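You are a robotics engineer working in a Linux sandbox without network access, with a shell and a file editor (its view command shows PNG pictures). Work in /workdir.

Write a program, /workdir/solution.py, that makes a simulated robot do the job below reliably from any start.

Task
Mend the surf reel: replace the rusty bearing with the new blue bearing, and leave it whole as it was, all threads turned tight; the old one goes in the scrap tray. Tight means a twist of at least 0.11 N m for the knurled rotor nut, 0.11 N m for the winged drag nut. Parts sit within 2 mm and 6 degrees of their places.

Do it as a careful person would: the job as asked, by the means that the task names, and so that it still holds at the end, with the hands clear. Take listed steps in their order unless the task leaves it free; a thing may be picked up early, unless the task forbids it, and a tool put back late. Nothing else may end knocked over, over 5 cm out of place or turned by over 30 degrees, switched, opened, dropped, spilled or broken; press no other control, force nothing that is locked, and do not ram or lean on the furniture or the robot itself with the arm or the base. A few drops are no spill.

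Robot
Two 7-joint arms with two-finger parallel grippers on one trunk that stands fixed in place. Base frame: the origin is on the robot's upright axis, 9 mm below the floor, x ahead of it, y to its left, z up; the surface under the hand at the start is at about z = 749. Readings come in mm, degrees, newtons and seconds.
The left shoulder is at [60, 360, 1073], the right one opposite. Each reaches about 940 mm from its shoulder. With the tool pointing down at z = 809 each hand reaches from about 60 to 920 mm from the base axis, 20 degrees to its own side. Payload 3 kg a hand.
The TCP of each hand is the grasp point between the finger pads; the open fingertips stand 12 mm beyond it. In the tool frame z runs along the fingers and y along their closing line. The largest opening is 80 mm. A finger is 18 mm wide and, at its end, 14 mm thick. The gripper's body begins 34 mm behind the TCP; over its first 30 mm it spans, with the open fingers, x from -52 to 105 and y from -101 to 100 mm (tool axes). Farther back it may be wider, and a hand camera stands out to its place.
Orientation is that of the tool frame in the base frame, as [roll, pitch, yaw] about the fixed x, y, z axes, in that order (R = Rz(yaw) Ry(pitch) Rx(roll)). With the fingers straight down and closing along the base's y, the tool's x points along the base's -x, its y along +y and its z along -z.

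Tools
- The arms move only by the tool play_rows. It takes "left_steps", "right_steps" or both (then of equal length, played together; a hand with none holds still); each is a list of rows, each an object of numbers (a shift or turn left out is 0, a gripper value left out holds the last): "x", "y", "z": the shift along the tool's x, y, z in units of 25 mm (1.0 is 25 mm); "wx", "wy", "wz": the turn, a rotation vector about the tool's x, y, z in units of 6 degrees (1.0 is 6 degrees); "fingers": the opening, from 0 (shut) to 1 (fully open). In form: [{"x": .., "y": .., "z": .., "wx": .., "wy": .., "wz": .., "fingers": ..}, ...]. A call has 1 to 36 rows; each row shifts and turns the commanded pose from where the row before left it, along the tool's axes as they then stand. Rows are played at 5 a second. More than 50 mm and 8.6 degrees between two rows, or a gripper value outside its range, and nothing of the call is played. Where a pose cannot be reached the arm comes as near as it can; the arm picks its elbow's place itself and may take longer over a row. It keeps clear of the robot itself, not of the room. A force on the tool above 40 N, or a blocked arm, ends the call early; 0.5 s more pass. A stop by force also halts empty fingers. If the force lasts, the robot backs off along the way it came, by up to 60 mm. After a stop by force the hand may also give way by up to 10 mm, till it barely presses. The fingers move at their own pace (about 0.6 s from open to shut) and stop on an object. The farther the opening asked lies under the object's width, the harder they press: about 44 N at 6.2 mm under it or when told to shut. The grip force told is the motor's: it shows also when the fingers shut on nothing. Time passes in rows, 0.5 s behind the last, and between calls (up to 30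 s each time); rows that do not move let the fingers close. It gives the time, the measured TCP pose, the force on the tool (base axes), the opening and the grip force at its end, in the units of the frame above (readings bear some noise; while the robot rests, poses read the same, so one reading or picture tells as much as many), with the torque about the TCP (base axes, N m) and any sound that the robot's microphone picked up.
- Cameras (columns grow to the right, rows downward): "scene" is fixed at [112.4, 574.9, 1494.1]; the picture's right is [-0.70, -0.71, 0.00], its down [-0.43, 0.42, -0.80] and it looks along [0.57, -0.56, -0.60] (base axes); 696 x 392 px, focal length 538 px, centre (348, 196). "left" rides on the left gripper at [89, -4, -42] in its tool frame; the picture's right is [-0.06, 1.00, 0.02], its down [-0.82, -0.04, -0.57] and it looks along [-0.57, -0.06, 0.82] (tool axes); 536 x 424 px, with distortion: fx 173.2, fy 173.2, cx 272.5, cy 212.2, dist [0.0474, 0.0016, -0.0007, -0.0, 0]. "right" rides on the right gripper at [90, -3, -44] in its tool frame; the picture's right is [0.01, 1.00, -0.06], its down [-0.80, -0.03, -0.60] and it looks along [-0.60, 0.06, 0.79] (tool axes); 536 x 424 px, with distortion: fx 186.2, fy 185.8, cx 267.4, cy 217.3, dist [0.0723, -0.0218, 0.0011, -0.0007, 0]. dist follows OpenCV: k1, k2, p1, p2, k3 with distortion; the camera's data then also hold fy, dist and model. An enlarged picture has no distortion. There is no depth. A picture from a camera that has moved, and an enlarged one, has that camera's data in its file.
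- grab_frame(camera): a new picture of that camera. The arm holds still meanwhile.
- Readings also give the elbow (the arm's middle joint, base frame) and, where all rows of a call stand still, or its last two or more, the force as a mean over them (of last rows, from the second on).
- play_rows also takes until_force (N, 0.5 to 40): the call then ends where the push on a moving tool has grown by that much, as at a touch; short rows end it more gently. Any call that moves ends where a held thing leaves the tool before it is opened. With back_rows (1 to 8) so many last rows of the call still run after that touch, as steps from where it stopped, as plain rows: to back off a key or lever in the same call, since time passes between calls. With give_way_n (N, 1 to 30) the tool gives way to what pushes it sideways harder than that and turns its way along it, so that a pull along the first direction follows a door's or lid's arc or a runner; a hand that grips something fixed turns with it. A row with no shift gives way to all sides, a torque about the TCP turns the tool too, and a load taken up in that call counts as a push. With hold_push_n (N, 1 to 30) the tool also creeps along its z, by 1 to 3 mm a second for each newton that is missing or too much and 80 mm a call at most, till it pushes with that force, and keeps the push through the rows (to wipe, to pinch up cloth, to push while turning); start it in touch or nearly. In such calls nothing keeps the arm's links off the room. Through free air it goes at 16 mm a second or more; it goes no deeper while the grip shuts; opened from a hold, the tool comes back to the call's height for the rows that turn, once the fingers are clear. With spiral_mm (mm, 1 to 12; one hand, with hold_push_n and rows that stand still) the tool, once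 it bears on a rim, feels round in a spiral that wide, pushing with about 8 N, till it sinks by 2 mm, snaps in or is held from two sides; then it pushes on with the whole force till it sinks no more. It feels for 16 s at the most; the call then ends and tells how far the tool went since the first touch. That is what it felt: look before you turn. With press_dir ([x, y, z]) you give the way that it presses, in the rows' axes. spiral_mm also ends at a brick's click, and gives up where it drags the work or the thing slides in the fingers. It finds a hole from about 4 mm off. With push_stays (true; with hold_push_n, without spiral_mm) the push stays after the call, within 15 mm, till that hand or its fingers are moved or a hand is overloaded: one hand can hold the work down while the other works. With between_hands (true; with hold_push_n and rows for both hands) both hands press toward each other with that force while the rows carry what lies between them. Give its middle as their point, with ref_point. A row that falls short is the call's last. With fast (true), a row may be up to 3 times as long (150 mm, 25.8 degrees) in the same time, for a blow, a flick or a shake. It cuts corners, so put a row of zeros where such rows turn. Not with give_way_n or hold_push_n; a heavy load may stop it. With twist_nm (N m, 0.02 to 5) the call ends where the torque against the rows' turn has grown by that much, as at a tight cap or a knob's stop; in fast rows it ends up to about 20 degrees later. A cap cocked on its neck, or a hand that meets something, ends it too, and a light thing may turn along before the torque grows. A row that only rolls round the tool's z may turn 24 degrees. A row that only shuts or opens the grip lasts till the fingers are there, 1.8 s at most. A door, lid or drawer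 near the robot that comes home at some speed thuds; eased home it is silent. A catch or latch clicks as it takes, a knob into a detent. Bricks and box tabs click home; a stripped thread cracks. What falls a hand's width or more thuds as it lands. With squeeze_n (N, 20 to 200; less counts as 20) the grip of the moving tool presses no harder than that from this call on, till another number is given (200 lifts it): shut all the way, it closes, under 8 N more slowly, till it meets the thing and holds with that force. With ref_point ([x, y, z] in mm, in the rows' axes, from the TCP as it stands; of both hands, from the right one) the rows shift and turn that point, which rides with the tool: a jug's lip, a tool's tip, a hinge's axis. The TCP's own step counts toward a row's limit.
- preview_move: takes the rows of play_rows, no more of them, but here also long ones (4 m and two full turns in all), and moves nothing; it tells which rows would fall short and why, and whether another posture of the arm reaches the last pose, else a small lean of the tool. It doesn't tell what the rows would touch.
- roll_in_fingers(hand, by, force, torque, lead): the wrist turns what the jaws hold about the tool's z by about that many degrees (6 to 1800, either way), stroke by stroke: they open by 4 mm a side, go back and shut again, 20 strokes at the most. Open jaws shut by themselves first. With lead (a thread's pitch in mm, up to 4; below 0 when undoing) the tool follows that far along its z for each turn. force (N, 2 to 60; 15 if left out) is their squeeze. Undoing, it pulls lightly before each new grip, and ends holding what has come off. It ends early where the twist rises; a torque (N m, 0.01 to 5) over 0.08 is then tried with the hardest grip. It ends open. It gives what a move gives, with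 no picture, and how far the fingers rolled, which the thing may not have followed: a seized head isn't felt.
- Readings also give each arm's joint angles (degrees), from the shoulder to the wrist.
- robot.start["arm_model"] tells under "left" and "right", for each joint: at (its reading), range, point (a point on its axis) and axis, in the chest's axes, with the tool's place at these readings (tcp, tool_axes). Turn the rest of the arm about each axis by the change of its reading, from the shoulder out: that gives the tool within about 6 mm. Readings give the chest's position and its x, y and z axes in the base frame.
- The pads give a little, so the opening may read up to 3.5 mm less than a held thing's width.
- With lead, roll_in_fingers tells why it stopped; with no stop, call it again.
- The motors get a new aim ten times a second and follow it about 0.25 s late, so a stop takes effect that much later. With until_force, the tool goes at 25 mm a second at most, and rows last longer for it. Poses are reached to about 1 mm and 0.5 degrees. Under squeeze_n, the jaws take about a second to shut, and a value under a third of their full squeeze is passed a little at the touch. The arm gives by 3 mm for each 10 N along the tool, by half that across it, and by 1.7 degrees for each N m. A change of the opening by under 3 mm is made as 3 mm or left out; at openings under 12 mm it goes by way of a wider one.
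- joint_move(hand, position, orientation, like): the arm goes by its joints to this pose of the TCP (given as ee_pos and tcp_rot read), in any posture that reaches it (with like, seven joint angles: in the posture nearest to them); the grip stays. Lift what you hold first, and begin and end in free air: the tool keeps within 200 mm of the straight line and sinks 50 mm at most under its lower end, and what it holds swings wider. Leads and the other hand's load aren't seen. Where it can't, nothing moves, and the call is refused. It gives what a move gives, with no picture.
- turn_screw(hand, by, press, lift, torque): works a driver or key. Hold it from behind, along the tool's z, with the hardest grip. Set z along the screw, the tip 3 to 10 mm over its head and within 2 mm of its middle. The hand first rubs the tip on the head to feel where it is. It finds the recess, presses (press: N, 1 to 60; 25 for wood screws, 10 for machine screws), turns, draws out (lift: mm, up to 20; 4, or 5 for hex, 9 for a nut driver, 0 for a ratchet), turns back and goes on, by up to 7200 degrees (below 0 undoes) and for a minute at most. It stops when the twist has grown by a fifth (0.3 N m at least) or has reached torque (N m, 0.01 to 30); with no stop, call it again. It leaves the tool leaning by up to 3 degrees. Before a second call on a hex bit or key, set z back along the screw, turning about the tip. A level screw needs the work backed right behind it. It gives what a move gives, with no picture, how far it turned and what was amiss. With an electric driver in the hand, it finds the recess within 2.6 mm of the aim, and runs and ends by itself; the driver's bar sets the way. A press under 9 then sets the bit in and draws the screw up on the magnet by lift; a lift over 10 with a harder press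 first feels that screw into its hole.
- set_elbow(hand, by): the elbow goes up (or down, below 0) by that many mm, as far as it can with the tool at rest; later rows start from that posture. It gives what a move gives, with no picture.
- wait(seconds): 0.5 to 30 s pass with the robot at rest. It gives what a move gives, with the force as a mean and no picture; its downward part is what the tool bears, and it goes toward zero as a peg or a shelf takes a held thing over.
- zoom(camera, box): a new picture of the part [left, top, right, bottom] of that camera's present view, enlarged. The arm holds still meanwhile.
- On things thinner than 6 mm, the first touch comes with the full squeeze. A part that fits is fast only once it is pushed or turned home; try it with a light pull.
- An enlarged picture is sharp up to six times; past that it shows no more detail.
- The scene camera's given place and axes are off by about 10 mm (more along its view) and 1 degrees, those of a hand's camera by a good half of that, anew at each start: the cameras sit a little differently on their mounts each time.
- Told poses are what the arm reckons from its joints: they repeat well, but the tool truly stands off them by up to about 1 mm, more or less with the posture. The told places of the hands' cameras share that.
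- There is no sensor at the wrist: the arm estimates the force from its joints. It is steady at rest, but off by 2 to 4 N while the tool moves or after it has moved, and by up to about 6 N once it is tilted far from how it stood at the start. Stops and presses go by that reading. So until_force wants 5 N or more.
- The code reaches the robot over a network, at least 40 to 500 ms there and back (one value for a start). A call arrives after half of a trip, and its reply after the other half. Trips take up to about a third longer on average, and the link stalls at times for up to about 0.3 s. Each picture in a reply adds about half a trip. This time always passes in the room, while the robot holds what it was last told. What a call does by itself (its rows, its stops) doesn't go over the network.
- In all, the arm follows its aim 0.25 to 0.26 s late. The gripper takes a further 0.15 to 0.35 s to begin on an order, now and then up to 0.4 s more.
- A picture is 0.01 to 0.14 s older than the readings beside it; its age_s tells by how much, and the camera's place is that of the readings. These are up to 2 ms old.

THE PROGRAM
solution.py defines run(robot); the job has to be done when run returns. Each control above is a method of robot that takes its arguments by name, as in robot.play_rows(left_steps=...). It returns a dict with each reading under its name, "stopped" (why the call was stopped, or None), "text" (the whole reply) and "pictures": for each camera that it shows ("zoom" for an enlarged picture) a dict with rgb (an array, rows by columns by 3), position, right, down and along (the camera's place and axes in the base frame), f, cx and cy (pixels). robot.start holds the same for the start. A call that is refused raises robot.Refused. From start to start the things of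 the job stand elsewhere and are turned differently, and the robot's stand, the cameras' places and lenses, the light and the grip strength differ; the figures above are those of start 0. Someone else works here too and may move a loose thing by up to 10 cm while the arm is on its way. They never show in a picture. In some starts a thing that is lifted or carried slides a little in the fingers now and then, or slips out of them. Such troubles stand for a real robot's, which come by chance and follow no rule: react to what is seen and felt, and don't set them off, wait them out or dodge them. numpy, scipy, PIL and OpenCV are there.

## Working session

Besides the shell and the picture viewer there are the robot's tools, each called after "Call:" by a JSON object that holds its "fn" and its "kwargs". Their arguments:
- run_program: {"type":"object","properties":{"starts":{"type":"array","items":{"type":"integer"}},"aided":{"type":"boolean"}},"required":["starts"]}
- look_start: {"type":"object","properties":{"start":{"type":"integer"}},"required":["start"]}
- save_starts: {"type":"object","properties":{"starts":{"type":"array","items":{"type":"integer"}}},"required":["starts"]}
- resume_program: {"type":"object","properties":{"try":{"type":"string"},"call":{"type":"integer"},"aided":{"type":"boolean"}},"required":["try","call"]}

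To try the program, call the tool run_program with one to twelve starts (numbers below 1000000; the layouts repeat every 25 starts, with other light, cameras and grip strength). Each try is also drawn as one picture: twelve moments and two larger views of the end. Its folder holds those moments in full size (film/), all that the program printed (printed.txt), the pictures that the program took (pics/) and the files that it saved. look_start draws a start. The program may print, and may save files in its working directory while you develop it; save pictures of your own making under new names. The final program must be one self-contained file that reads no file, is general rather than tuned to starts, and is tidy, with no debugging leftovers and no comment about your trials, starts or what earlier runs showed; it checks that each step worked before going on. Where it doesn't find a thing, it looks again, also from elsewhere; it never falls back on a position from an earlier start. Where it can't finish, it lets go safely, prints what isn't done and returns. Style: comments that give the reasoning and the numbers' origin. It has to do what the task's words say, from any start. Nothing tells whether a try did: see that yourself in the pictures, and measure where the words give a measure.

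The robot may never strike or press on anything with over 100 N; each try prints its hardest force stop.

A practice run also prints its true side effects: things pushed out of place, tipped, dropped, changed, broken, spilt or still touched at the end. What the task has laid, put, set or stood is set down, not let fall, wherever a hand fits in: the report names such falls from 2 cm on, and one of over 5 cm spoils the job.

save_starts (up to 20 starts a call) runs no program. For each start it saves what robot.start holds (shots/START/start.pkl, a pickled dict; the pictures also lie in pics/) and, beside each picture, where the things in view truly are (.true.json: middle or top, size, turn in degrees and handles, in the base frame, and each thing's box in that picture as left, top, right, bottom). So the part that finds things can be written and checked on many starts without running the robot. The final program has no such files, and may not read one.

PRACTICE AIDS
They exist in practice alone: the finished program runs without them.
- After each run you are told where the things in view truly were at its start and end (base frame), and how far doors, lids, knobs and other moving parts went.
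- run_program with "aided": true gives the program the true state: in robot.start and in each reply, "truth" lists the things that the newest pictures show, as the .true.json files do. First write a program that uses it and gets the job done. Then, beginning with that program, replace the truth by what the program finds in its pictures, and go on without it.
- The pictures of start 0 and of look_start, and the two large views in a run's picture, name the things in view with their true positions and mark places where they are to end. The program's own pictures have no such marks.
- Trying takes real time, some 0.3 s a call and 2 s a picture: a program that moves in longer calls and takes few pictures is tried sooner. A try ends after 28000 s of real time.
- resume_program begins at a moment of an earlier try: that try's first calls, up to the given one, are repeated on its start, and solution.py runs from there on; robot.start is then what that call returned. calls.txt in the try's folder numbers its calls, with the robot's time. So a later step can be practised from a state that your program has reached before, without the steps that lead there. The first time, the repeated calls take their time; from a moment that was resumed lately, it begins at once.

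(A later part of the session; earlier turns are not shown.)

```bash
cd /workdir; cat dev/g_bench.py
```

```text
def hand_hull(opening):
    """Points on the underside of the fingers, palm, side box, camera and wrist, in tool axes."""
    gap = opening / 2
    slabs = [(-9, 9, gap, gap + 14, 12), (-12, 12, gap, gap + 26, -15), (-34, 34, 0, 101, -34),
             (-52, -34, 0, 45, -40), (34, 105, 0, 26, -36), (-55, 55, 0, 55, -130)]
    return np.array([(x, side * y, z) for x0, x1, y0, y1, z in slabs for side in (1, -1)
                     for x in np.linspace(x0, x1, 2 + int((x1 - x0) / 15))
                     for y in np.linspace(y0, y1, 2 + int((y1 - y0) / 15))])


def clearance(points, posts):
    """The least distance of the points from upright cylinders (x, y, top, radius)."""
    aside = np.linalg.norm(points[:, None, :2] - posts[:, :2], axis=-1) - posts[:, 3]
    return np.maximum(aside, points[:, None, 2] - posts[:, 2]).min()


def busy_cells(view, cells):
    """Where the table isn't bare: any edge in the picture, or no picture."""
    shade = np.log(cv2.GaussianBlur(view.colours(cells), (0, 0), 1.0) + 20)
    edges = np.hypot(*np.gradient(shade, axis=(0, 1))).max(-1)
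    return ~(edges < max(0.028, 5 * np.nanpercentile(edges, 25)))


def changed_pixels(before, now):
    """How much each pixel differs between two pictures from one place, soft shadows and a pixel's shift aside."""
    shades = [np.log(cv2.GaussianBlur(view.rgb, (0, 0), 0.7) + 40) for view in (before, now)]
    old, new = (shade - cv2.GaussianBlur(shade, (0, 0), 2) for shade in shades)
    return abs(new - np.clip(new, cv2.erode(old, None), cv2.dilate(old, None))).mean(-1)


class Bench:
    """The table round the reel: finding things on it, picking them up and setting them down.
    The first of the hands works; the other helps with what lies beyond its reach."""

    def __init__(self, hands, axis, facing, parts):
        self.hands, self.hand = hands, hands[0]
        self.axis, self.facing, self.parts = axis, facing, parts
        self.tray = self.held = None
        self.cells = self.room = self.first_survey = None

    def near_reel(self, behind, left):
        return self.axis + behind * heading(self.facing) + left * heading(self.facing + 90)

    def posts(self, but):
        """Everything known to stand on the table, as cylinders for `clearance`."""
        things = [(self.near_reel(behind, left) + top * UP, radius) for behind, left, top, radius in (
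            (0, 0, SHAFT_TOP, 5), (0, 0, NECK_TOP, 25), (55, 0, 80, 25), (97, 0, 112, 22),  # shaft, body, stem, post
            (45, 58, 45, 21), (5, 0, 6, 53), (65, 0, 6, 53))]  # crank, base plate
        for part in self.parts:
            if part is but:
                continue
            if part.place is None:
                things.append((self.axis + (part.seat + part.shape.height) * UP, part.shape.radius + 2))
            else:
                points = part.placed(part.shape.points) - part.place
                things.append((part.place + points[:, 2].max() * UP, np.hypot(*points.T[:2]).max()))
        if self.tray is not None:
            rim = np.linspace(self.tray, np.roll(self.tray, 1, axis=0), 9).reshape(-1, 3)
            things += [(point + 22 * UP, 6) for point in 0.9 * rim + 0.1 * self.tray.mean(0)]
        return np.array([(*top, radius) for top, radius in things])

    # ----- Moving -----

    def use(self, hand):
        """Go on with this hand. At first it learns the table's colour, since each camera has its own cast."""
        if hand is not self.hand:
            self.rise()
            self.hand.stand_aside()
            self.hand = hand
        if hand.white is None:
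            bare = self.near_reel(-200, 40 * hand.sign)
            self.look_down(bare, 260)
            hand.white = np.median(hand.close_up(bare, 90).rgb, (0, 1))

    def hand_for(self, place, rather=None):
        """The hand that reaches the place; if both do, the preferred or else the working one."""
        tcp = at_height(place, self.axis[2] + CRUISE + 12)
        able = [hand for hand in (rather or self.hands[0], *self.hands) if hand.reaches(tcp, attitude(0))]
        return able[0] if able else min(self.hands, key=lambda hand: np.linalg.norm(tcp - hand.shoulder))

    def rise(self):
        hand = self.hand
        hand.move(at_height(hand.aim, max(hand.aim[2], self.axis[2] + CRUISE)))

    def travel(self, goal, yaw, lean=0.0, point=None, opening=None):
        """Up, across above the reel, and down to the goal; False if it doesn't get there."""
        hand = self.hand
        point = hand.point if point is None else np.array(point, float)
        cruise = self.axis[2] + CRUISE
        above = at_height(goal, max(goal[2], cruise)) - attitude(yaw, lean) @ point
        step = 16 if hand.load else 40  # a part that slips from a hurrying hand is flung far
        for attempt in range(3):
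            if hand.wound_up or attempt == 2:
                hand.unwind(cruise + 70 - (hand.axes @ point)[2])  # on the way the tool may sink by 50 mm
            hand.point = TCP  # a straight line of the TCP stays in reach, one of the point may not
            top = at_height(hand.aim, max(hand.aim[2], cruise - (hand.axes @ point)[2]))
            legs = [(top, hand.yaw, hand.lean)] * 2 if top[2] > hand.aim[2] + 1 else []
            if abs(lean - hand.lean) > 10:  # turning while it leans would take the wrist out of reach
                legs += [(hand.towards(top), hand.yaw, 0), (hand.towards(above), yaw, 0)]
            arrived = hand.follow(legs + [(above, yaw, lean)], step)
            hand.point = point
            if arrived and not (hand.wound_up and attempt == 0):
                if opening is not None:
                    hand.open(opening)
                if goal[2] < cruise and not hand.feel(goal, force=12, step=5):
                    return False
                hand.drop_drift()
                return True
        return False

    # ----- Looking -----

    def look_down(self, place, height, yaw=0.0):
        return self.travel(self.hand.towards(place + height * UP), yaw, point=TIPS)

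    def look_round(self, target, radius, side=0):
        """Two close views from opposite sides. What is left of the camera's error cancels between them."""
        hand = self.hand
        first, second = sorted(hand.yaws(side - 180, side), key=lambda yaw: abs(yaw - hand.yaw))
        self.look_down(target, max(128, self.axis[2] + CRUISE - target[2]), first)
        view = hand.close_up(target, radius)
        hand.roll(second - hand.yaw)
        return [view, hand.close_up(target, radius)]

    def survey(self):
        """Look over the table from in front of the reel and note how much bare room each spot has."""
        self.look_down(self.near_reel(-140, 0), 350)
        view = self.hand.picture()
        self.cells = level_grid(self.axis, 400, 2.5)
        bare = ~busy_cells(view, self.cells)
        self.room = 2.5 * cv2.distanceTransform(bare.astype(np.uint8), cv2.DIST_L2, 5)
        self.first_survey = self.first_survey or view
        return view

    def patches(self, near, yaw, count=None):
        """Take the camera over the table patch by patch, the nearest first."""
        places = [self.near_reel(*offset) for offset in product((-240, -90, 60), range(-450, 451, 150))]
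        for place in sorted(places, key=lambda place: np.linalg.norm(place - near))[:count]:
            if self.look_down(place, 260, yaw * self.hand.sign):
                yield place

    def likely_places(self, part):
        """Where the part was left; then where the table has changed and no other part accounts for that."""
        if part.place is not None:
            yield part.place
        self.use(self.hands[0])
        view = self.survey()
        change = changed_pixels(self.first_survey, view)
        known = [np.vstack([self.axis + 40 * spokes(12) + height * UP for height in (84, 176)])]  # the reel's head
        known += [each.placed(each.shape.points) for each in self.parts if each is not part and each.place is not None]
        for points, thickness in product(known, (cv2.FILLED, 7)):
            cv2.drawContours(change, [cv2.convexHull(np.int32(view.project(points)))], 0, 0, thickness)
        cells = level_grid(self.near_reel(-50, 0), 350, 2.5)[32:-32]  # beyond, the robot sees itself
        change = np.nan_to_num(view.colours(cells + part.shape.height / 2 * UP, change))
        change = cv2.GaussianBlur(change, (0, 0), part.shape.radius / 3.5) * math.sqrt(part.shape.radius)
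        for _ in range(6):
            if change.max() > 0.07:  # parts give 0.09 to 0.45, what hasn't moved mostly under 0.05
                place = cells[np.unravel_index(change.argmax(), change.shape)]
                change[np.linalg.norm(cells - place, axis=-1) < part.shape.radius + 20] = 0
                yield place

    def likenesses(self, part):
        """Whatever looks like the part: first nearby and lying as it did, then anywhere, from another side."""
        near = self.near_reel(-60, 0) if part.place is None else part.place
        for yaw, count, lies in ((0, 12, None if part is self.held else [part.lie]), (-90, None, None)):
            for patch in self.patches(near, yaw, count):
                view = self.hand.close_up(patch, 110)
                found = [part.shape.spot([view], patch + 71 * heading(a), 52, lies)[2:] for a in range(45, 360, 90)]
                yield from (guess for (score,), (guess,) in sorted(found, key=lambda each: -each[0][0]) if score > 0.25)

    def sight(self, part, guess):
        """How well a close look at the guess matches the part, and its place, angle and lie by that."""
        guess, shape, posts = at_height(guess, self.axis[2]), part.shape, self.posts(part)

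        def unhidden(side):
            eyes = np.outer((1, -1), heading(side * self.hand.sign)) * CAMERA[0] + (CRUISE + 54) * UP
            return min(clearance(guess + np.linspace(0.1 * eyes, eyes, 12).reshape(-1, 3), posts), shape.radius)

        views = self.look_round(guess + shape.height / 2 * UP, shape.radius + 28, max((0, 45, 90), key=unhidden))
        lie, angle, scores, (one, other) = shape.spot(views, guess, 28)
        score, raised = min(scores.mean(), 1.5 * scores.min()), 0.0
        if self.hand.fix.any():  # calibrated views differ only where it lies higher, as on the base plate
            base = views[1].eye - views[0].eye
            share = (one - other) @ base / (base @ base)
            raised = share * (views[0].eye[2] - guess[2] - shape.height / 2)
            if not -4 < raised < 12 or np.linalg.norm(one - other - share * base) > 4:
                score = 0.0
        return score, (one + other) / 2 + raised * (raised > 2.8) * UP, angle, lie

    def locate(self, part, hand=None):
        """Find the part, wherever it has rolled or been moved to. Another reel lies in pieces
        on this table, so a fair match counts only at a likely place."""
        for guesses, best in ((self.likely_places(part), FAIR), (self.likenesses(part), GOOD)):
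            found = None
            for guess in guesses:
                self.use(self.hand_for(guess, hand))
                score, *pose = self.sight(part, guess)
                if score > best:
                    best, found = score, (self.hand, *pose)
                if score > GOOD:
                    break
            if found:
                finder, part.place, part.angle, part.lie = found
                return self.use(finder)
        raise Stuck(f"the {part.name} wasn't found")

    def locate_tray(self):
        """Look closely where the tray was last seen; if it isn't there, search the table."""
        if self.sight_tray(spot_tray(self.survey(), self.axis, 450) if self.tray is None else self.tray):
            return
        for patch in self.patches(self.axis, 0):
            if self.sight_tray(spot_tray(self.hand.picture(), patch, 250)):
                return
        raise Stuck("the scrap tray wasn't found")

    def sight_tray(self, corners):
        if corners is None:
            return False
        self.look_down(corners.mean(0), 220)
        self.tray = spot_tray(self.hand.picture(), corners.mean(0), 200)
        return self.tray is not None

    # ----- Choosing a grip -----

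    def usual_grips(self, part):
        """The grip that puts the part on the reel, at every yaw that the wrist allows, the easiest first."""
        low, high = self.hand.yaws(-180, 90)
        if part.grip.lean:
            yaws = self.hand.side_yaw(part.place) + np.array([0, 15, -15, 30, -30])
        else:
            yaws = wrapped(part.angle) + np.arange(-360, 361, 15 if part.shape.round else 180)
            yaws = sorted((yaw for yaw in yaws if low <= yaw <= high), key=abs)
        return [(yaw, part.grip) for yaw in yaws]

    def waist_grips(self, part):
        """Grips for a part that has fallen over or lies hemmed in. The hand is upright, or leans by 24 degrees,
        which is as far as the camera clears the table; tipping back from there stands the part up.
        With the camera raised it can lean by 45 degrees, and so reach 146 mm farther out."""
        hand, shape, tilt = self.hand, part.shape, part.lie[0]
        height, width, offset = part.waist
        waists = part.placed(np.array([(0, y, height - shape.height / 2) for y in {offset, -offset}]))
        waists = waists[waists[:, 2] > waists[:, 2].max() - 5]
        low, high = hand.yaws(-180, 90)
        for waist, turn, lean in product(waists, range(-360, 361, 180 if offset else 15), (24, 0, -45)):
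            yaw = wrapped(part.angle) + turn
            if not low <= yaw <= high or lean and abs(wrapped(yaw + 180 * (lean < 0) - hand.outward(waist))) > 125:
                continue  # the wrist doesn't bend back so far that the fingers point at the robot
            by_waist = tilt % 180 == 0 or turn % 180 == 0
            by_faces = shape.round and turn % 90 == 0
            across = width if by_waist else shape.height if by_faces else 0
            opening = min((across or math.hypot(width, shape.height)) + 11, 80)
            either_way = tilt == 180 or shape.round and UPSIDE_DOWN not in shape.lies
            rights = bool(tilt and lean > 0 and by_waist and (either_way or turn % 360 == 180))
            axes = attitude(yaw, lean)
            tcp = waist - 6 * axes[:, 2]  # any deeper and the palm meets the spool
            tcp[2] = max(tcp[2], part.place[2] + 0.8 - (hand_hull(0) @ axes[2]).min())
            liking = 20 * rights - abs(lean) / 8 - 15 * (not across)
            yield liking, yaw, Grip(tuple(axes.T @ (part.place - tcp)), 0, opening, lean, rights)

    def roominess(self, foot, yaw, grip, posts):
        """Merit of a grip by the room that it leaves the hand; far below 0 where the hand would meet something."""
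        axes = attitude(yaw, grip.lean)
        tcp = foot - axes @ grip.foot
        if not self.hand.reaches(tcp, axes):
            return -500
        free = clearance(tcp + hand_hull(grip.opening) @ axes.T, posts)
        beside = foot - self.cells[0, 0] + np.outer((1, -1), heading(yaw + 90)) * (grip.opening / 2 + 17)
        i, j = np.clip(np.round(beside[:, :2] / 2.5).astype(int), 0, len(self.room) - 1).T
        return min(15, free, 8 * free - 16) + min(*self.room[i, j], 5) / 2

    def best_grip(self, part, failed):
        """The usual grip if there is room for it, else one that stands the part up, else one that gets it out."""
        posts = self.posts(part)
        usual = [] if part.lie[0] else self.usual_grips(part)
        choices = [(30 - n / 8, *each) for n, each in enumerate(usual)] + list(self.waist_grips(part))

        def merit(choice):
            liking, yaw, grip = choice
            failures = sum(abs(yaw - other) < 25 for other, lean in failed if lean == grip.lean)
            return liking + self.roominess(part.place, yaw, grip, posts) - 18 * failures

        return max(choices, key=merit)[1:]

    def free_spot(self, part, taker, yaw, lean):
        """The nearest bare spot in front of the reel, with its yaw, where the held part can be left for `taker`."""
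        hand = self.hand
        spots, room = self.cells[::4, ::4].reshape(-1, 3), self.room[::4, ::4].ravel()
        ahead = (self.axis - spots) @ heading(self.facing)
        needs = max(part.shape.radius, part.grip.opening / 2 + 14) + 10  # a finger is 14 mm thick
        spots = spots[(room > needs) & (ahead > 100) & (ahead < 290)]  # nearer, the palm would meet the reel
        posts, hull = self.posts(part), hand_hull(hand.load.opening)
        cost = np.linalg.norm((spots - self.near_reel(-120, 40 * taker.sign)) * (2, 1, 0), axis=1)  # shun the edge
        for other in self.parts:  # beside a tall part the palm couldn't come down for a flat one
            if other.place is not None and part.shape.height > other.shape.height + 32:
                cost += 4 * np.maximum(130 - np.linalg.norm(spots - other.place, axis=1), 0)
        for spot in spots[np.argsort(cost)]:
            yaw = hand.side_yaw(spot) if lean < -5 else yaw
            axes = attitude(yaw, lean)
            tcp = spot - axes @ hand.point
            if (hand.reaches(tcp + CRUISE * UP, axes) and hand.reaches(tcp, axes)
                    and self.hand_for(spot, taker) is taker
                    and clearance(spot[None], posts) > needs + 12 and clearance(tcp + hull @ axes.T, posts) > 12):
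                return spot, yaw
        raise Stuck(f"there is no room on the table for the {part.name}")

    # ----- Handling -----

    def pick(self, part, foot, yaw, grip=None, squeeze=200):
        """Grip the part whose foot is there; the hand's point is then that foot."""
        hand, grip = self.hand, grip or part.grip
        fingertips = ((hand_hull(0) - grip.foot) @ attitude(0, grip.lean)[2]).min()
        above = foot + UP * (np.ptp(part.shape.points @ turned(0, *part.lie)[2]) + 5 - fingertips)
        if not self.travel(above, yaw, grip.lean, grip.foot, grip.opening):
            return False
        hand.settle(above, 0.6)
        if not hand.feel(foot, force=10) and hand.place[2] > foot[2] + 1.5:
            return False
        hand.settle(foot, 0.6)
        if not hand.grip(grip.width, squeeze) and grip.width or hand.width < 3:
            hand.open(grip.opening)
            return False
        # The jaws centre it between them; along them it stays where it stood.
        hand.point = np.where((1, 0, 1), hand.axes.T @ (foot - hand.tcp), hand.point)
        self.held, hand.load = part, replace(grip, width=hand.width)
        return True

    def lower(self, part, spot, yaw, lean=0.0):
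        """Stand the held part on the spot and let go of it; False, still holding it, if something is in the way."""
        hand = self.hand
        if self.travel(spot + 12 * UP, yaw, lean):
            part.place = spot  # even if it slips now
            hand.feel(spot - UP, force=8, step=2)
        if hand.place[2] > spot[2] + 8:
            return False
        part.place, part.angle, self.held = spot, yaw, None
        hand.open(hand.load.opening)
        return True

    def set_down(self, part, taker, yaw=0.0, lean=None):
        lean = self.hand.lean if lean is None else lean
        for _ in range(TRIES):
            spot, yaw = self.free_spot(part, taker, yaw, lean)
            if self.lower(part, spot, yaw, lean):
                return
            self.room[np.linalg.norm(self.cells - spot, axis=-1) < 80] = 0  # something has been put there
        raise Stuck(f"the {part.name} can't be set down")

    def stand_up(self, part, taker):
        """Set the part, just gripped by its waist, down in the open and as nearly upright as the table lets the
        hand lean; it tips the rest of the way. From any other grip, only turn it to suit one that rights it."""
        hand, tilt = self.hand, part.lie[0]
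        if not hand.load.rights:
            turn = hand.yaw - part.angle if tilt % 180 and not hand.load.lean else 180
            yaw = hand.sign * wrapped(hand.sign * turn - 225)
            return self.set_down(part, taker, np.clip(yaw, *hand.yaws(-180, 90)))
        body = (part.placed(part.shape.points) - hand.tcp) @ hand.axes
        for lean in range(max(24 - tilt, -60), 25):
            up = attitude(0, lean)[2]
            lowest = min((body @ up).min(), (hand_hull(0) @ up).min() - 2)
            if (body @ up).min() - lowest < 8:
                break
        self.rise()
        hand.point = body.mean(0) + up * (lowest - body.mean(0) @ up)
        self.set_down(part, taker, -45 * hand.sign, lean)

    def fetch(self, part, taker):
        """Get the part into the taker's usual grip; if it lies too far off, the other hand brings it nearer."""
        failed = []
        for _ in range(3 * TRIES):
            self.locate(part, taker)
            yaw, grip = self.best_grip(part, failed)
            ready = grip is part.grip and self.hand is taker
            if not ready:
                self.survey()
            with suppress(Slipped):
                if not (self.pick(part, part.place, yaw, grip) and self.hand.feel(self.hand.aim + 12 * UP, force=12)):
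                    self.hand.open(grip.opening)
                    failed.append((yaw, grip.lean))
                    if len(failed) == 2:
                        self.take_stock(part)
                    continue
                if ready:
                    return
                failed = []
                if grip is part.grip:
                    self.set_down(part, taker)
                else:
                    self.stand_up(part, taker)
        raise Stuck(f"the {part.name} can't be picked up")

    def take_stock(self, but):
        """Find everything anew, as something may have been moved into the hand's way."""
        for part in self.parts:
            if part.place is not None and part is not but:
                self.locate(part)
        self.locate_tray()
        self.survey()

    def scrap(self, part):
        """Stand the part in the middle of the tray, whose floor is 4 mm up; done when it is seen in there."""
        for _ in range(TRIES):
            self.locate(part)
            self.locate_tray()
            if cv2.pointPolygonTest(self.tray[:, :2].astype(np.float32), tuple(part.place[:2]), True) > 3:
                return self.use(self.hands[0])
            floor = self.tray.mean(0) + 4 * UP
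            hand = self.hand_for(floor)
            self.fetch(part, hand)
            posts = self.posts(part)
            yaw, _ = max(self.usual_grips(part), key=lambda each: round(self.roominess(floor, *each, posts) / 4))
            with suppress(Slipped):
                if not self.lower(part, floor, yaw):
                    self.set_down(part, hand)
        raise Stuck(f"the {part.name} isn't in the scrap tray")
```

```bash
cd /workdir; cat dev/d_fit.py dev/e_reel.py dev/f_part.py dev/y_run.py dev/e1.py dev/tr.sh dev/mk.sh dev/final.sh
```

```text
def spokes(count):
    angles = np.arange(count) * 2 * math.pi / count
    return np.stack([np.cos(angles), np.sin(angles), np.zeros(count)], -1)


def level_grid(middle, reach, pitch):
    steps = np.arange(-round(reach / pitch), round(reach / pitch) + 1) * pitch
    x, y = np.meshgrid(steps, steps, indexing="ij")
    return middle + np.stack([x, y, np.zeros_like(x)], -1)


def rim_pixels(view, middle, radius, wall, span, step=0):
    """Edge pixels within `span` mm of the outline of an upright disc whose top is at `middle`,
    and how far under that top each lies: where the wall faces the camera the outline is its foot.
    `step` is +1 or -1 where it's known to get brighter or darker outwards."""
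    outward = spokes(120)
    drop = np.where(outward @ (view.eye - middle) > radius, wall, 0.0)
    offsets = np.linspace(-span, span, 2 * round(span / 0.08) + 1)
    points = (middle - drop[:, None] * UP)[:, None] + outward[:, None] * (radius + offsets)[:, None]
    slope = np.gradient(cv2.GaussianBlur(view.colours(points), (0, 1), 2.0), axis=1)
    strength = np.nan_to_num(step * slope.sum(-1) if step else np.linalg.norm(slope, axis=-1))
    best = np.clip(strength.argmax(1), 1, len(offsets) - 2)
    before, peak, after = (strength[np.arange(len(best)), best + k] for k in (-1, 0, 1))
    clear = (peak > np.maximum(before, after)) & (peak > 0.3 * np.median(peak))
    between = 0.5 * (after - before) / np.maximum(2 * peak - before - after, 1e-6)  # the parabola's top
    found = radius + offsets[best] + between * (offsets[1] - offsets[0])
    return view.project(middle - drop[:, None] * UP + outward * found[:, None])[clear], drop[clear]


def rim_misfit(view, pixels, drop, middle, radius):
    return np.linalg.norm((view.on_level(pixels, middle[2] - drop) - middle)[:, :2], axis=1) - radius


def spot_flange(view, guess, reach):
    """Middle of the spool's pale flange round the black drag nut, and how well it matches (0 to 1).
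    The camera and the table may each be a centimetre or two off, so it may look up to 15 % larger or smaller."""
    grid = level_grid(guess, reach + 34, 0.5)
    grey = view.colours(grid).mean(-1)
    grey = np.nan_to_num(grey, nan=np.nanmedian(grey))
    found = []
    for size in np.linspace(0.85, 1.15, 7):
        radius = np.linalg.norm(level_grid(TCP, 30 * size, 0.5), axis=-1) / size
        pattern = np.select([radius < 17, radius < 27.5], [0.0, 1.0], 0.35).astype(np.float32)
        _, match, _, (j, i) = cv2.minMaxLoc(cv2.matchTemplate(grey, pattern, cv2.TM_CCOEFF_NORMED))
        found.append((grid[i + len(pattern) // 2, j + len(pattern) // 2], match))
    return max(found, key=lambda each: each[1])


def ramp(value, low, high):
    return np.clip(np.nan_to_num((value - low) / (high - low)), 0, 1)


def reel_likeness(view, feet):
    """How much the picture looks like the whole reel standing at each of these places (0 to 1):
    orange skirt, teal line, pale flange, black nut."""
    toward = (view.eye - feet) * (1, 1, 0)
    toward /= np.linalg.norm(toward, axis=-1, keepdims=True) + 1e-6
    aside = np.cross(UP, toward)

    def band(radius, height, angles):
        ways = [toward * math.cos(a) + aside * math.sin(a) for a in np.radians(angles)]
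        return np.array([view.colours(feet + radius * way + height * UP) for way in ways]) + 4

    skirt, line = band(28, 124, (-30, 0, 30)), band(25, 146, (-30, 0, 30))
    flange, nut = band(23, 157, (-100, -50, 0, 50, 100)), band(8, 162, (0, 120, 240))
    orange = ramp((skirt[..., 0] - skirt[..., 1:].max(-1)) / skirt.sum(-1), 0.05, 0.18).mean(0)
    teal = ramp(np.minimum(line[..., 1] - line[..., 0], 3 * (line[..., 1] - 0.9 * line[..., 2]))
                / line.sum(-1), 0.02, 0.12).mean(0)
    ring = ramp(flange.min(-1) / nut.max(-1).mean(0), 1.1, 2.0).mean(0)
    return ((orange + 0.1) * (teal + 0.3) * (ring + 0.1) / 1.573).astype(np.float32)


def reel_candidates(views):
    """Likely places of the reel's foot, the best first. The cameras disagree by a
    centimetre or two, so each one's evidence is spread that far before they are added."""
    feet = level_grid(np.array([600.0, 0.0, TABLE]), 480, 4)
    maps = [reel_likeness(view, feet) for view in views]
    votes = sum(cv2.GaussianBlur(cv2.dilate(m, np.ones((7, 7))), (0, 0), 2.5) for m in maps)
    found = []
    while len(found) < 3 and votes.max() > 0.3:
        best = np.unravel_index(votes.argmax(), votes.shape)
        found.append(feet[best])
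        votes[np.linalg.norm(feet - feet[best], axis=-1) < 70] = 0
    return found


def calibrate(views, guess):
    """The hand camera's error, and the middles of the spool's flange and of the drag nut's disc.
    Both rims must come out at one place from every view."""
    spread = np.repeat([6.0, 0.6], 3)  # how far the told camera pose may be off
    pixels = [view.project(spot_flange(view, guess, 30)[0]) for view in views]

    def middles_apart(q):
        for view in views:
            view.correct(q[:6])
        return np.concatenate([(view.on_level(pixel, q[8]) - q[6:])[:2] for view, pixel in zip(views, pixels)]
                              + [q[:6] / spread, (q[8:] - guess[2]) / 20])

    def rims_apart(q):
        misfits = [0.1 * q[:6] / spread]
        for view, (flange, nut) in zip(views, rims):
            view.correct(q[:6])
            misfits += [rim_misfit(view, *flange, q[6:9], q[12]), rim_misfit(view, *nut, q[9:12], q[13])]
        return np.concatenate(misfits)

    q = least_squares(middles_apart, np.r_[np.zeros(6), guess]).x
    q = np.r_[q, q[6:] + 5.5 * UP, 27.3, 16.9]
    for span in (3.0, 1.5, 0.8):
        rims = []
        for view in views:
            view.correct(q[:6])
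            edge, drop = rim_pixels(view, q[6:9], q[12], 1.0, span, -1)
            far = drop == 0  # the flange's near side shows two edges close together
            rims.append(((edge[far], drop[far]), rim_pixels(view, q[9:12], q[13], 4.6, span, +1)))
        fit = least_squares(rims_apart, q, loss="cauchy", f_scale=span / 4)
        q = fit.x
    rims_apart(q)
    return q[:6], q[6:9], q[9:12], float(np.median(abs(fit.fun)))


def rotor_angle(views, foot):
    """Direction of the rotor's bail. The dark tops of its two arms give the angle, the bright wire the side."""
    ring = spokes(16)
    arms = np.vstack([ring * (6.0, 3.1, 0) + (0, side * 35.0, 56) for side in (1, -1)])
    outward = 0.8 * np.vstack([ring, ring])
    wire = np.array([heading(a) for a in range(-70, 71, 5)])

    def brightness(points, angle):
        return np.array([np.log(view.colours(foot + points @ turned(angle, 0).T).mean(-1) + 10) for view in views])

    def arm_edges(angle):
        step = brightness(arms + outward, angle) - brightness(arms - outward, angle)
        return np.nansum(np.minimum(np.maximum(step, -0.5 * step), 0.5))

    def wire_gleam(angle):
        inside, on, outside = (brightness(wire * r + (51 + 5 * wire[:, :1]) * UP, angle) for r in (36.5, 38.7, 41))
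        return np.nansum(np.minimum(abs(on - inside), 0.3) + np.minimum(abs(on - outside), 0.3))

    angles = np.arange(-90, 90, 0.5)
    scores = np.array([arm_edges(angle) for angle in angles])
    angle = angles[sum(np.roll(scores, k) for k in range(-2, 3)).argmax()]
    return float(max((angle, angle + 180), key=wire_gleam))


# How well a pixel has a colour (0 to 1), given as shares of the bare table's red, green and blue.
# The limits leave room for shade and for the colours' own scatter.

def blue(r, g, b):
    return ramp((b - r) / (b + r), 0.12, 0.28) * ramp(b / g, 1.1, 1.3)


def teal(r, g, b):
    return ramp(g / r, 1.05, 1.3) * ramp(g / b, 0.85, 0.95)


def red(r, g, b):
    return ramp(r / np.maximum(g, b), 1.5, 2.0)


def orange(r, g, b):
    return ramp(r / g, 1.1, 1.35) * ramp(r / b, 1.3, 1.8)


def rusty(r, g, b):
    return ramp(r / g, 1.1, 1.28) * ramp(r / g, 2.4, 2.0) * ramp(g / b, 0.85, 1.0) * ramp(g, 0.78, 0.62)


def brass(r, g, b):
    return ramp(g / b, 1.15, 1.5) * ramp(r / g, 1.55, 1.35) * ramp(r / g, 0.85, 0.95)


def pale(r, g, b):
    return ramp(np.min([r, g, b], 0) / np.max([r, g, b], 0), 0.58, 0.74) * ramp(g, 0.42, 0.68)


def black(r, g, b):
    return ramp(np.max([r, g, b], 0), 0.85, 0.65)


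def edge_field(image, faint):
    """Edges as complex numbers of twice their direction, so that either sign counts. All that are stronger
    than `faint` count alike: steel on the grey table has next to no contrast."""
    along_x, along_y = np.gradient(cv2.GaussianBlur(image, (0, 0), 0.8), axis=(0, 1))
    edges = np.nan_to_num(((along_x + 1j * along_y) ** 2).sum(-1))
    return edges / (abs(edges) + faint ** 2)


def summed(values, weights):
    return cv2.filter2D(values.astype(np.float32), -1, weights.astype(np.float32), borderType=cv2.BORDER_CONSTANT)


class Shape:
    """A part as a set of tubes: colour, inner and outer radius, bottom and top, and for
    those that aren't whole, from which x to which. `lies` are the ways it comes to rest on a table."""

    def __init__(self, *tubes, lies=(UPRIGHT, ON_EDGE), ribs=0):
        self.lies, self.colours = lies, [tube[0] for tube in tubes]
        self.radius, self.height = (max(tube[k] for tube in tubes) for k in (2, 4))
        self.round = all(len(tube) == 5 for tube in tubes)
        self.pitch = max(0.5, self.radius / 35)  # mm a pixel of its drawings
        grain = self.pitch / 1.8  # fine enough to leave no pixel empty
        layers = np.outer(np.linspace(0, self.height, math.ceil(self.height / grain) + 1), UP)
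        grid = (level_grid(TCP, self.radius, grain).reshape(-1, 1, 3) + layers).reshape(-1, 3)
        measures = np.hypot(grid[:, 0], grid[:, 1]), grid[:, 2], grid[:, 0]
        points, faces = [], []
        for n, (_, *limits) in enumerate(tubes):
            depths = np.array([(measures[k // 2] - limit) * (-1) ** k for k, limit in enumerate(limits)])
            skin = abs(depths.min(0) - grain / 2) < 0.51 * grain
            points.append(grid[skin] - self.height / 2 * UP)
            faces.append(6 * n + depths[:, skin].argmin(0))
        self.points, self.faces = np.vstack(points), np.concatenate(faces)
        outer_wall = self.faces == 6 * len(tubes) - 5
        self.ribs = 3 * (outer_wall & (np.sin(ribs * np.angle(self.points @ (1, 1j, 0))) > 0))

    def rest_height(self, lie):
        """How high its middle is when it touches the table."""
        return -(self.points @ turned(0, *lie)[2]).min()

    def drawings(self, eye, lie, angles):
        """Which of its faces shows where (255 for none), seen from `eye` and drawn on the level of its middle."""
        points = self.points @ turned(0, *lie).T
        order = np.argsort(points[:, 2])  # what is higher is drawn later
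        points, faces = points[order], (self.faces + self.ribs * (lie == ON_EDGE))[order]
        scale = eye[2] / (eye[2] - points[:, 2])
        spread, shift = points @ (1, 1j, 0) * scale, eye @ (1, 1j, 0) * (1 - scale)
        for angle in np.radians(angles):
            flat = (spread * np.exp(1j * angle) + shift) / self.pitch
            cells = np.round([flat.real, flat.imag]).astype(int)
            half = abs(cells).max() + 3
            drawing = np.full((2 * half + 1, 2 * half + 1), 255, np.uint8)
            drawing[tuple(cells + half)] = faces
            yield drawing

    def matches(self, view, guess, reach, lie, angles):
        """For each angle, how well the picture shows it within `reach` of the guess (0 to 1), and where.
        Its lines must be there both along and across it, or any straight edge would pass for a ring on edge."""
        middle = self.rest_height(lie) * UP
        places = level_grid(guess, reach + self.radius + self.height / 2 + 2, self.pitch)
        image = view.colours(places + middle)
        edges = edge_field(np.log(image + 20), 0.03)
        shares = np.moveaxis((cv2.GaussianBlur(image, (0, 0), 0.8) + 4) / (view.white + 4), -1, 0)
        tints = [colour(*shares) for colour in self.colours]
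        in_reach = abs(places - guess).max(-1) < reach
        for angle, drawing in zip(angles, self.drawings(view.eye - guess - middle, lie, angles)):
            lines = edge_field((drawing[..., None] == np.unique(drawing)).astype(np.float32), 0.4)
            across = (lines * np.exp(-2j * math.radians(angle))).real > 0
            fits = [np.maximum(summed(edges.real, some.real) + summed(edges.imag, some.imag), 0) / abs(some).sum()
                    for some in lines * abs(lines) * [across, ~across]]
            walls = (drawing % 6 < 2) == (lie[0] % 180 == 0)  # these are in shade, or mirror the table
            trust = (drawing < 255) * np.where(walls, 0.25, 1)
            colour = sum(summed(tint, trust * (drawing // 6 == n)) for n, tint in enumerate(tints)) / trust.sum()
            score = np.sqrt(fits[0] * fits[1]) * colour ** 2 * in_reach
            i, j = np.unravel_index(score.argmax(), score.shape)
            peak = np.s_[max(i - 3, 0):i + 4, max(j - 3, 0):j + 4]
            weights = np.maximum(score[peak] - 0.8 * score[i, j], 1e-12)
            yield score[i, j], *np.tensordot(weights, places[peak], 2) / weights.sum()

    def spot(self, views, guess, reach, lies=None):
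        """How it lies and points by all the views, and each view's score and place for that."""
        def best(lie, angles, guesses, within):
            angles = [0] if self.round and lie[0] % 180 == 0 else angles
            found = np.array([list(self.matches(*each, within, lie, angles)) for each in zip(views, guesses)])
            k = found[..., 0].sum(0).argmax()
            return lie, float(angles[k]), found[:, k, 0], found[:, k, 1:]

        def refined(lie):
            _, angle, _, places = best(lie, range(0, 360, 12), [guess] * len(views), reach)
            return best(lie, angle + np.arange(-7, 8), places, 4)

        # Upright and upside down, a ring has the same outline, and the lines inside it are faint.
        return max(map(refined, lies or self.lies),
                   key=lambda found: found[2].sum() * (1.25 if self.round and found[0] == UPSIDE_DOWN else 1))


def spot_tray(view, guess, reach):
    """Corners of the yellow tray (100 by 80 mm, its rim 22 mm up), or None."""
    grid = level_grid(guess, reach, 2)
    r, g, b = np.moveaxis(view.colours(grid + 20 * UP) + 4, -1, 0)
    mask = cv2.morphologyEx(np.uint8((r > 1.8 * b) & (g > 0.61 * r)), cv2.MORPH_CLOSE, np.ones((3, 3)))
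    for outline in cv2.findContours(mask, cv2.RETR_EXTERNAL, cv2.CHAIN_APPROX_SIMPLE)[0]:
        box = cv2.minAreaRect(outline)
        if abs(2 * np.sort(box[1]) - (80, 100)).sum() < 35 and cv2.contourArea(outline) > 0.7 * np.prod(box[1]):
            return np.array([grid[0, 0] + (2 * i, 2 * j, 0) for j, i in cv2.boxPoints(box)])
    return None


def run(robot):
    repair = Repair(robot)
    undone = repair.work()
    repair.leave()
    print("Not done: " + "; ".join(undone) + "." if undone else "The reel is mended.")
def _dump(job,k):
    b=job.bench
    _pk.dump(dict(k=k,calls=_S['calls'],job={a:v for a,v in vars(job).items() if isinstance(v,(float,int,np.ndarray))},
      parts={a:dict(place=v.place,angle=v.angle,lie=v.lie) for a,v in vars(job).items() if isinstance(v,Part)},
      hands=[(h.side,h.fix,h.yaw,h.lean,h.point,h.first_pose,{**h.first_picture,'rgb':None}) for h in job.hands],facing=b.facing,tray=b.tray),open('state%02d.pk'%k,'wb'))
_steps=Repair.steps;_OUT=[];_FROM=[0,99]
def steps(job):
    _S['job']=job
    def wrap(k,name,step):
        def g():
            _LOG['tag']='%02d '%k+name.split()[-1];_t('=====',k,name);t=job.hands[0].reply['clock'];step();_dump(job,k+1)
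            _OUT.append('%d:%.0f'%(k,job.bench.hand.reply['clock']-t))
            if k==1: print('axis',job.axis,'slack %.2f'%job.slack,job.bench.facing,job.hand.side)
        return name,g
    return [wrap(k,*s) for k,s in enumerate(_steps(job))][_FROM[0]:_FROM[1]]
Repair.steps=steps
_run=run
def run(robot):
    _run(_Robot(robot));print(*_OUT)
_ns=Repair.nut_stroke
def nut_stroke(job,a,b,lean,z,**o):
    r=_ns(job,a,b,lean,z,**o)
    if abs(lean)>=50:
        t=_truth(job) if job.robot.start.get('truth') else {}
        _S.setdefault('wr',[]).append('%s%s'%('.' if not r else '*%.0f'%abs(job.hand.yaw-a),''.join('[%.0f]'%v['yaw'] for k,v in t.items() if 'rotor nut' in k)))
    return r
Repair.nut_stroke=nut_stroke
_wn=Repair.wrench_nut
def wrench_nut(job,*tw):
    r=_wn(job,*tw);print('wrench',*_S.pop('wr'),'yaw %.0f'%job.hand.yaw,job.hand.read('joint angles').round());return r
Repair.wrench_nut=wrench_nut
# usage: tr.sh run start step [grep -v pattern]
awk "/===== $3 /{f=1} /===== $(($3+1)) /{f=0} f" /workdir/runs/$1_start$2/trace.txt | grep -v "${4:-XXXX}" | sed -e 's/ Tz=.*//; s/  */ /g; s/\[ /[/g; s/ t=[0-9.]*//; s/ -> / /; s/; the commanded.*//; s/stopped in row/stop/; s/the force on the tool/force/; s/ g=[0-9]*//' | cut -c1-150
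cd /workdir; cat dev/[a-h]_*.py dev/y_run.py dev/z_log.py dev/z_trace.py dev/e1.py $(for e in "$@"; do echo dev/$e.py; done) > solution.py; python3 -m py_compile solution.py && python3 -m pyflakes solution.py 2>/dev/null
cd /workdir; cat dev/[a-h]_*.py dev/y_run.py > solution.py; python3 -m py_compile solution.py; awk 'length>120{print FILENAME": "FNR" too long"}' solution.py
```

```bash
cd /workdir; cat runs/083_start252/printed.txt | tail -30; sh dev/tr.sh 083 252 14 | tail -80
```

```text
axis [ 746.5 -116.5  737.5] slack 0.28 -1.5 right
wrench .[-86] .[-71] .[-53] .[-34] yaw 148 [  -0.   47.   33.   98. -102.   61.  -54.]
!! 805.2 07 nut stopped in row 33 (right hand): the held thing lef
!! 1118.9 12 bearing stopped in row 18 (right hand): the held thing lef
!! 1581.6 14 rotor stopped in row 15 (right hand): the held thing lef
Couldn't refit and tighten the rotor nut: the rotor can't be turned.
Not done: refit and tighten the rotor nut; turn the rotor back; refit the clicker gear; refit the shim; refit the spool; refit and tighten the drag nut; check the reel; check the scrap tray.
0:36 1:22 2:172 3:35 4:23 5:34 6:34 7:466 8:56 9:41 10:86 11:82 12:394 13:57 14:326
 travel 0.0 True #758 r at=[-139.5 3.8 350.8] y=0 l=0 w=16.0 F=[1.1 0. 0. ]
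 travel 0 True #761 r at=[-98.5 -297.5 259.5] y=0 l=0 w=16.0 F=[0.7 0.1 0. ]
 spot (73, -35) 91.0 0.19 [-19.4 -206. ]
 spot (73, 0) 114.0 0.16 [-133.6 -194.2]
 spot (90, 152) 185.0 0.14 [-168.8 -400.8]
 spot (73, 35) 263.0 0.12 [-53. -314.4]
 move True #765 r at=[-247.7 -293.9 332.5] y=0 l=0 w=16.0 F=[0.4 1.2 -0.3]
 unwind 1009.5 None #766 r at=[-268.4 -163.2 412.4] y=0 l=0 w=16.0 F=[0.6 0.3 -0.3]
 travel 0 True #767 r at=[-247.6 -293.2 259.3] y=0 l=0 w=16.0 F=[0.6 1.1 0.5]
 spot (0, 0) 193.0 0.11 [-159.6 -196.4]
 spot (0, 0) 47.0 0.0 [-317.7 -233.5]
 spot (0, 0) 37.0 0.06 [-295.2 -398.1]
 spot (73, 35) 198.0 0.22 [-178.8 -397.9]
 travel 0 True #771 r at=[-93.8 -146.5 259.8] y=0 l=0 w=16.0 F=[0.1 -0.5 -1.1]
 spot (73, -35) 350.0 0.23 [-31.3 -45.5]
 spot (90, -152) 266.0 0.16 [-118.7 -110.8]
 spot (73, 35) 178.0 0.12 [-127.7 -178.8]
 spot (90, 152) 90.0 0.16 [-8.9 -195.3]
 travel 0 True #774 r at=[-102.2 -447.6 260. ] y=0 l=0 w=16.0 F=[0.3 0.7 -0.5]
 TRUTH None brass drive gear None [-196.3 -595.4 4.5] -76.0 0
 spot (0, 0) 138.0 0.15 [-95.4 -436.5]
 spot (90, -152) 193.0 0.39 [-167.9 -406.8]
 spot (117, 180) 208.0 0.17 [-121.4 -512.7]
 spot (0, 0) 161.0 0.27 [-65. -476.5]
 travel 0 True #777 r at=[-168.8 -406.9 190.9] y=0 l=0 w=16.0 F=[0.2 0.5 -0.8]
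 roll 180 True #780 r at=[-168.5 -406.9 190.8] y=180 l=0 w=16.0 F=[1.2 0.7 0. ]
 spot (90, -152) 190.0 0.42 0.5 [-165.8 -409. ] [-169.7 -409. ]
 sight rotor 0.46 #782 r at=[-168.5 -406.8 190.8] y=180 l=0 w=16.0 F=[0.8 1. 0.2]
 travel 0.0 True #783 r at=[-139.8 3.1 350. ] y=0 l=0 w=16.0 F=[0.6 0.3 -0.3]
 move 10.0 24 True #788 r at=[-168.3 -408.8 40.7] y=10 l=24 w=20.0 F=[-0.2 -0.7 1. ]
 feel True #788 r at=[-168.3 -408.8 40.7] y=10 l=24 w=20.0 F=[-0.2 -0.7 1. ]
 travel 10.0 24 20 True #788 r at=[-168.3 -408.8 40.7] y=10 l=24 w=20.0 F=[-0.2 -0.7 1. ]
 settle 0.6 None #788 r at=[-168.3 -408.8 40.7] y=10 l=24 w=20.0 F=[-0.2 -0.7 1. ]
 move 10.0 24 True #789 r at=[-167.9 -408.7 5.9] y=10 l=24 w=20.0 F=[0.8 -0.2 -0.3]
 feel True #789 r at=[-167.9 -408.7 5.9] y=10 l=24 w=20.0 F=[0.8 -0.2 -0.3]
 settle 0.6 None #789 r at=[-167.9 -408.7 5.9] y=10 l=24 w=20.0 F=[0.8 -0.2 -0.3]
 grip 0 200 False #791 r at=[-167.8 -408.9 5.5] y=10 l=24 w=4.9 F=[0.9 -0.2 -0.3]
 pick rotor 10.0 True #791 r at=[-167.8 -408.9 5.1] y=10 l=24 w=4.9 F=[0.9 -0.2 -0.3]
 move 10.0 24 True #792 r at=[-168.7 -409.5 17.2] y=10 l=24 w=4.9 F=[-0.3 -0.4 -0.9]
 feel True #792 r at=[-168.7 -409.5 17.2] y=10 l=24 w=4.9 F=[-0.3 -0.4 -0.9]
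 move True #793 r at=[-168.7 -408.7 190.2] y=10 l=24 w=4.9 F=[0.5 -0.5 -2.7]
 move 146.4 -60 True #796 r at=[-148.9 230.1 12.7] y=146 l=-60 w=4.2 F=[-1.2 0. -1.4]
 feel True #796 r at=[-148.9 230.1 12.7] y=146 l=-60 w=4.2 F=[-1.2 0. -1.4]
 travel 146.4 -60 True #796 r at=[-148.9 230.1 12.7] y=146 l=-60 w=4.2 F=[-1.2 0. -1.4]
 move 146.4 -60 True #797 r at=[-149.1 230.8 1.5] y=146 l=-60 w=4.1 F=[-1.2 0.8 2.5]
 feel True #797 r at=[-149.1 230.8 1.5] y=146 l=-60 w=4.1 F=[-1.2 0.8 2.5]
 lower rotor 146.4 -60 True #798 r at=[-149.3 230.8 1.3] y=146 l=-60 w=20.2 F=[-1.2 -0.4 -1.3]
 set_down rotor 45 -60 None #798 r at=[-149.3 230.8 1.3] y=146 l=-60 w=20.2 F=[-1.2 -0.4 -1.3]
 stand_up rotor None #798 r at=[-149.3 230.8 1.3] y=146 l=-60 w=20.2 F=[-1.2 -0.4 -1.3]
 travel 180 True #799 r at=[-149.9 230. 190.6] y=180 l=0 w=20.2 F=[0.6 1. 0.1]
 TRUTH None surf reel rotor [-168.3 -404.4 34.5] [-186.3 256.6 27.5] 80.0 0
 TRUTH None scrap tray None [-3.3 -156.4 3.5] -87.0 None
 roll -180 True #802 r at=[-149.2 230.4 190.5] y=0 l=0 w=20.2 F=[1.7 0.1 -0.9]
 spot (0, 0) 170.0 0.59 0.58 [-177.5 255.3] [-178.3 255.4]
 sight rotor 0.59 #804 r at=[-149.4 230.4 190.4] y=0 l=0 w=20.2 F=[1.3 0.6 -0.1]
 move -10.0 0.0 True #807 r at=[-177.5 255.8 14.7] y=-10 l=0 w=16.1 F=[1.5 1.2 0.3]
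 feel True #807 r at=[-177.5 255.8 14.7] y=-10 l=0 w=16.1 F=[1.5 1.2 0.3]
 travel -10.0 0.0 16 True #807 r at=[-177.5 255.8 14.7] y=-10 l=0 w=16.1 F=[1.5 1.2 0.3]
 move True #808 r at=[-176.9 254.7 13.8] y=-10 l=0 w=16.1 F=[0.8 1.5 0. ]
 move True #809 r at=[-178.8 255.2 13.6] y=-10 l=0 w=16.1 F=[0.5 1. 0.1]
 move True #810 r at=[-177.4 256.1 15.1] y=-10 l=0 w=16.1 F=[0.2 0.6 -0.1]
 move True #811 r at=[-178.6 255.3 13.5] y=-10 l=0 w=16.1 F=[-0.3 0.5 0. ]
 move True #812 r at=[-177.7 255.1 13.7] y=-10 l=0 w=16.1 F=[-0.1 1. 0. ]
 settle 0.6 None #812 r at=[-177.7 255.1 13.7] y=-10 l=0 w=16.1 F=[-0.1 1. 0. ]
 move -10.0 0.0 True #813 r at=[-177.6 255.7 0. ] y=-10 l=0 w=16.1 F=[0.5 0.9 -0.3]
 feel True #813 r at=[-177.6 255.7 0. ] y=-10 l=0 w=16.1 F=[0.5 0.9 -0.3]
 settle 0.6 None #813 r at=[-177.6 255.7 0. ] y=-10 l=0 w=16.1 F=[0.5 0.9 -0.3]
 grip 7 200 True #814 r at=[-177.7 255.7 0. ] y=-10 l=0 w=7.1 F=[0.4 0.8 -0.3]
 pick rotor -10.0 True #814 r at=[-177.8 255.7 -0. ] y=-10 l=0 w=7.1 F=[0.4 0.8 -0.3]
 move -10.0 0.0 True #815 r at=[-178. 255.1 11.8] y=-10 l=0 w=7.1 F=[0.9 -0.2 -0.7]
 feel True #815 r at=[-178. 255.1 11.8] y=-10 l=0 w=7.1 F=[0.9 -0.2 -0.7]
 fetch rotor None #815 r at=[-178. 255.1 11.8] y=-10 l=0 w=7.1 F=[0.9 -0.2 -0.7]
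 move 178.5 0.0 True #818 r at=[-0.3 -0.2 168.6] y=178 l=0 w=7.1 F=[1.2 0.6 0.4]
 feel True #818 r at=[-0.3 -0.2 168.6] y=178 l=0 w=7.1 F=[1.2 0.6 0.4]
 travel 178.5 0.0 True #818 r at=[-0.3 -0.2 168.6] y=178 l=0 w=7.1 F=[1.2 0.6 0.4]
 settle None #818 r at=[-0.3 -0.2 168.6] y=178 l=0 w=7.1 F=[1.2 0.6 0.4]
 move 178.5 0.0 True #819 r at=[-0. -0.7 159.7] y=178 l=0 w=7.1 F=[1.3 0.6 -0.4]
 feel True #819 r at=[-0. -0.7 159.7] y=178 l=0 w=7.1 F=[1.3 0.6 -0.4]
 move 178.5 0.0 True #820 r at=[0.3 -0.1 84.4] y=178 l=0 w=7.1 F=[1.3 0.7 2.8]
 feel True #820 r at=[0.3 -0.1 84.4] y=178 l=0 w=7.1 F=[1.3 0.7 2.8]
```

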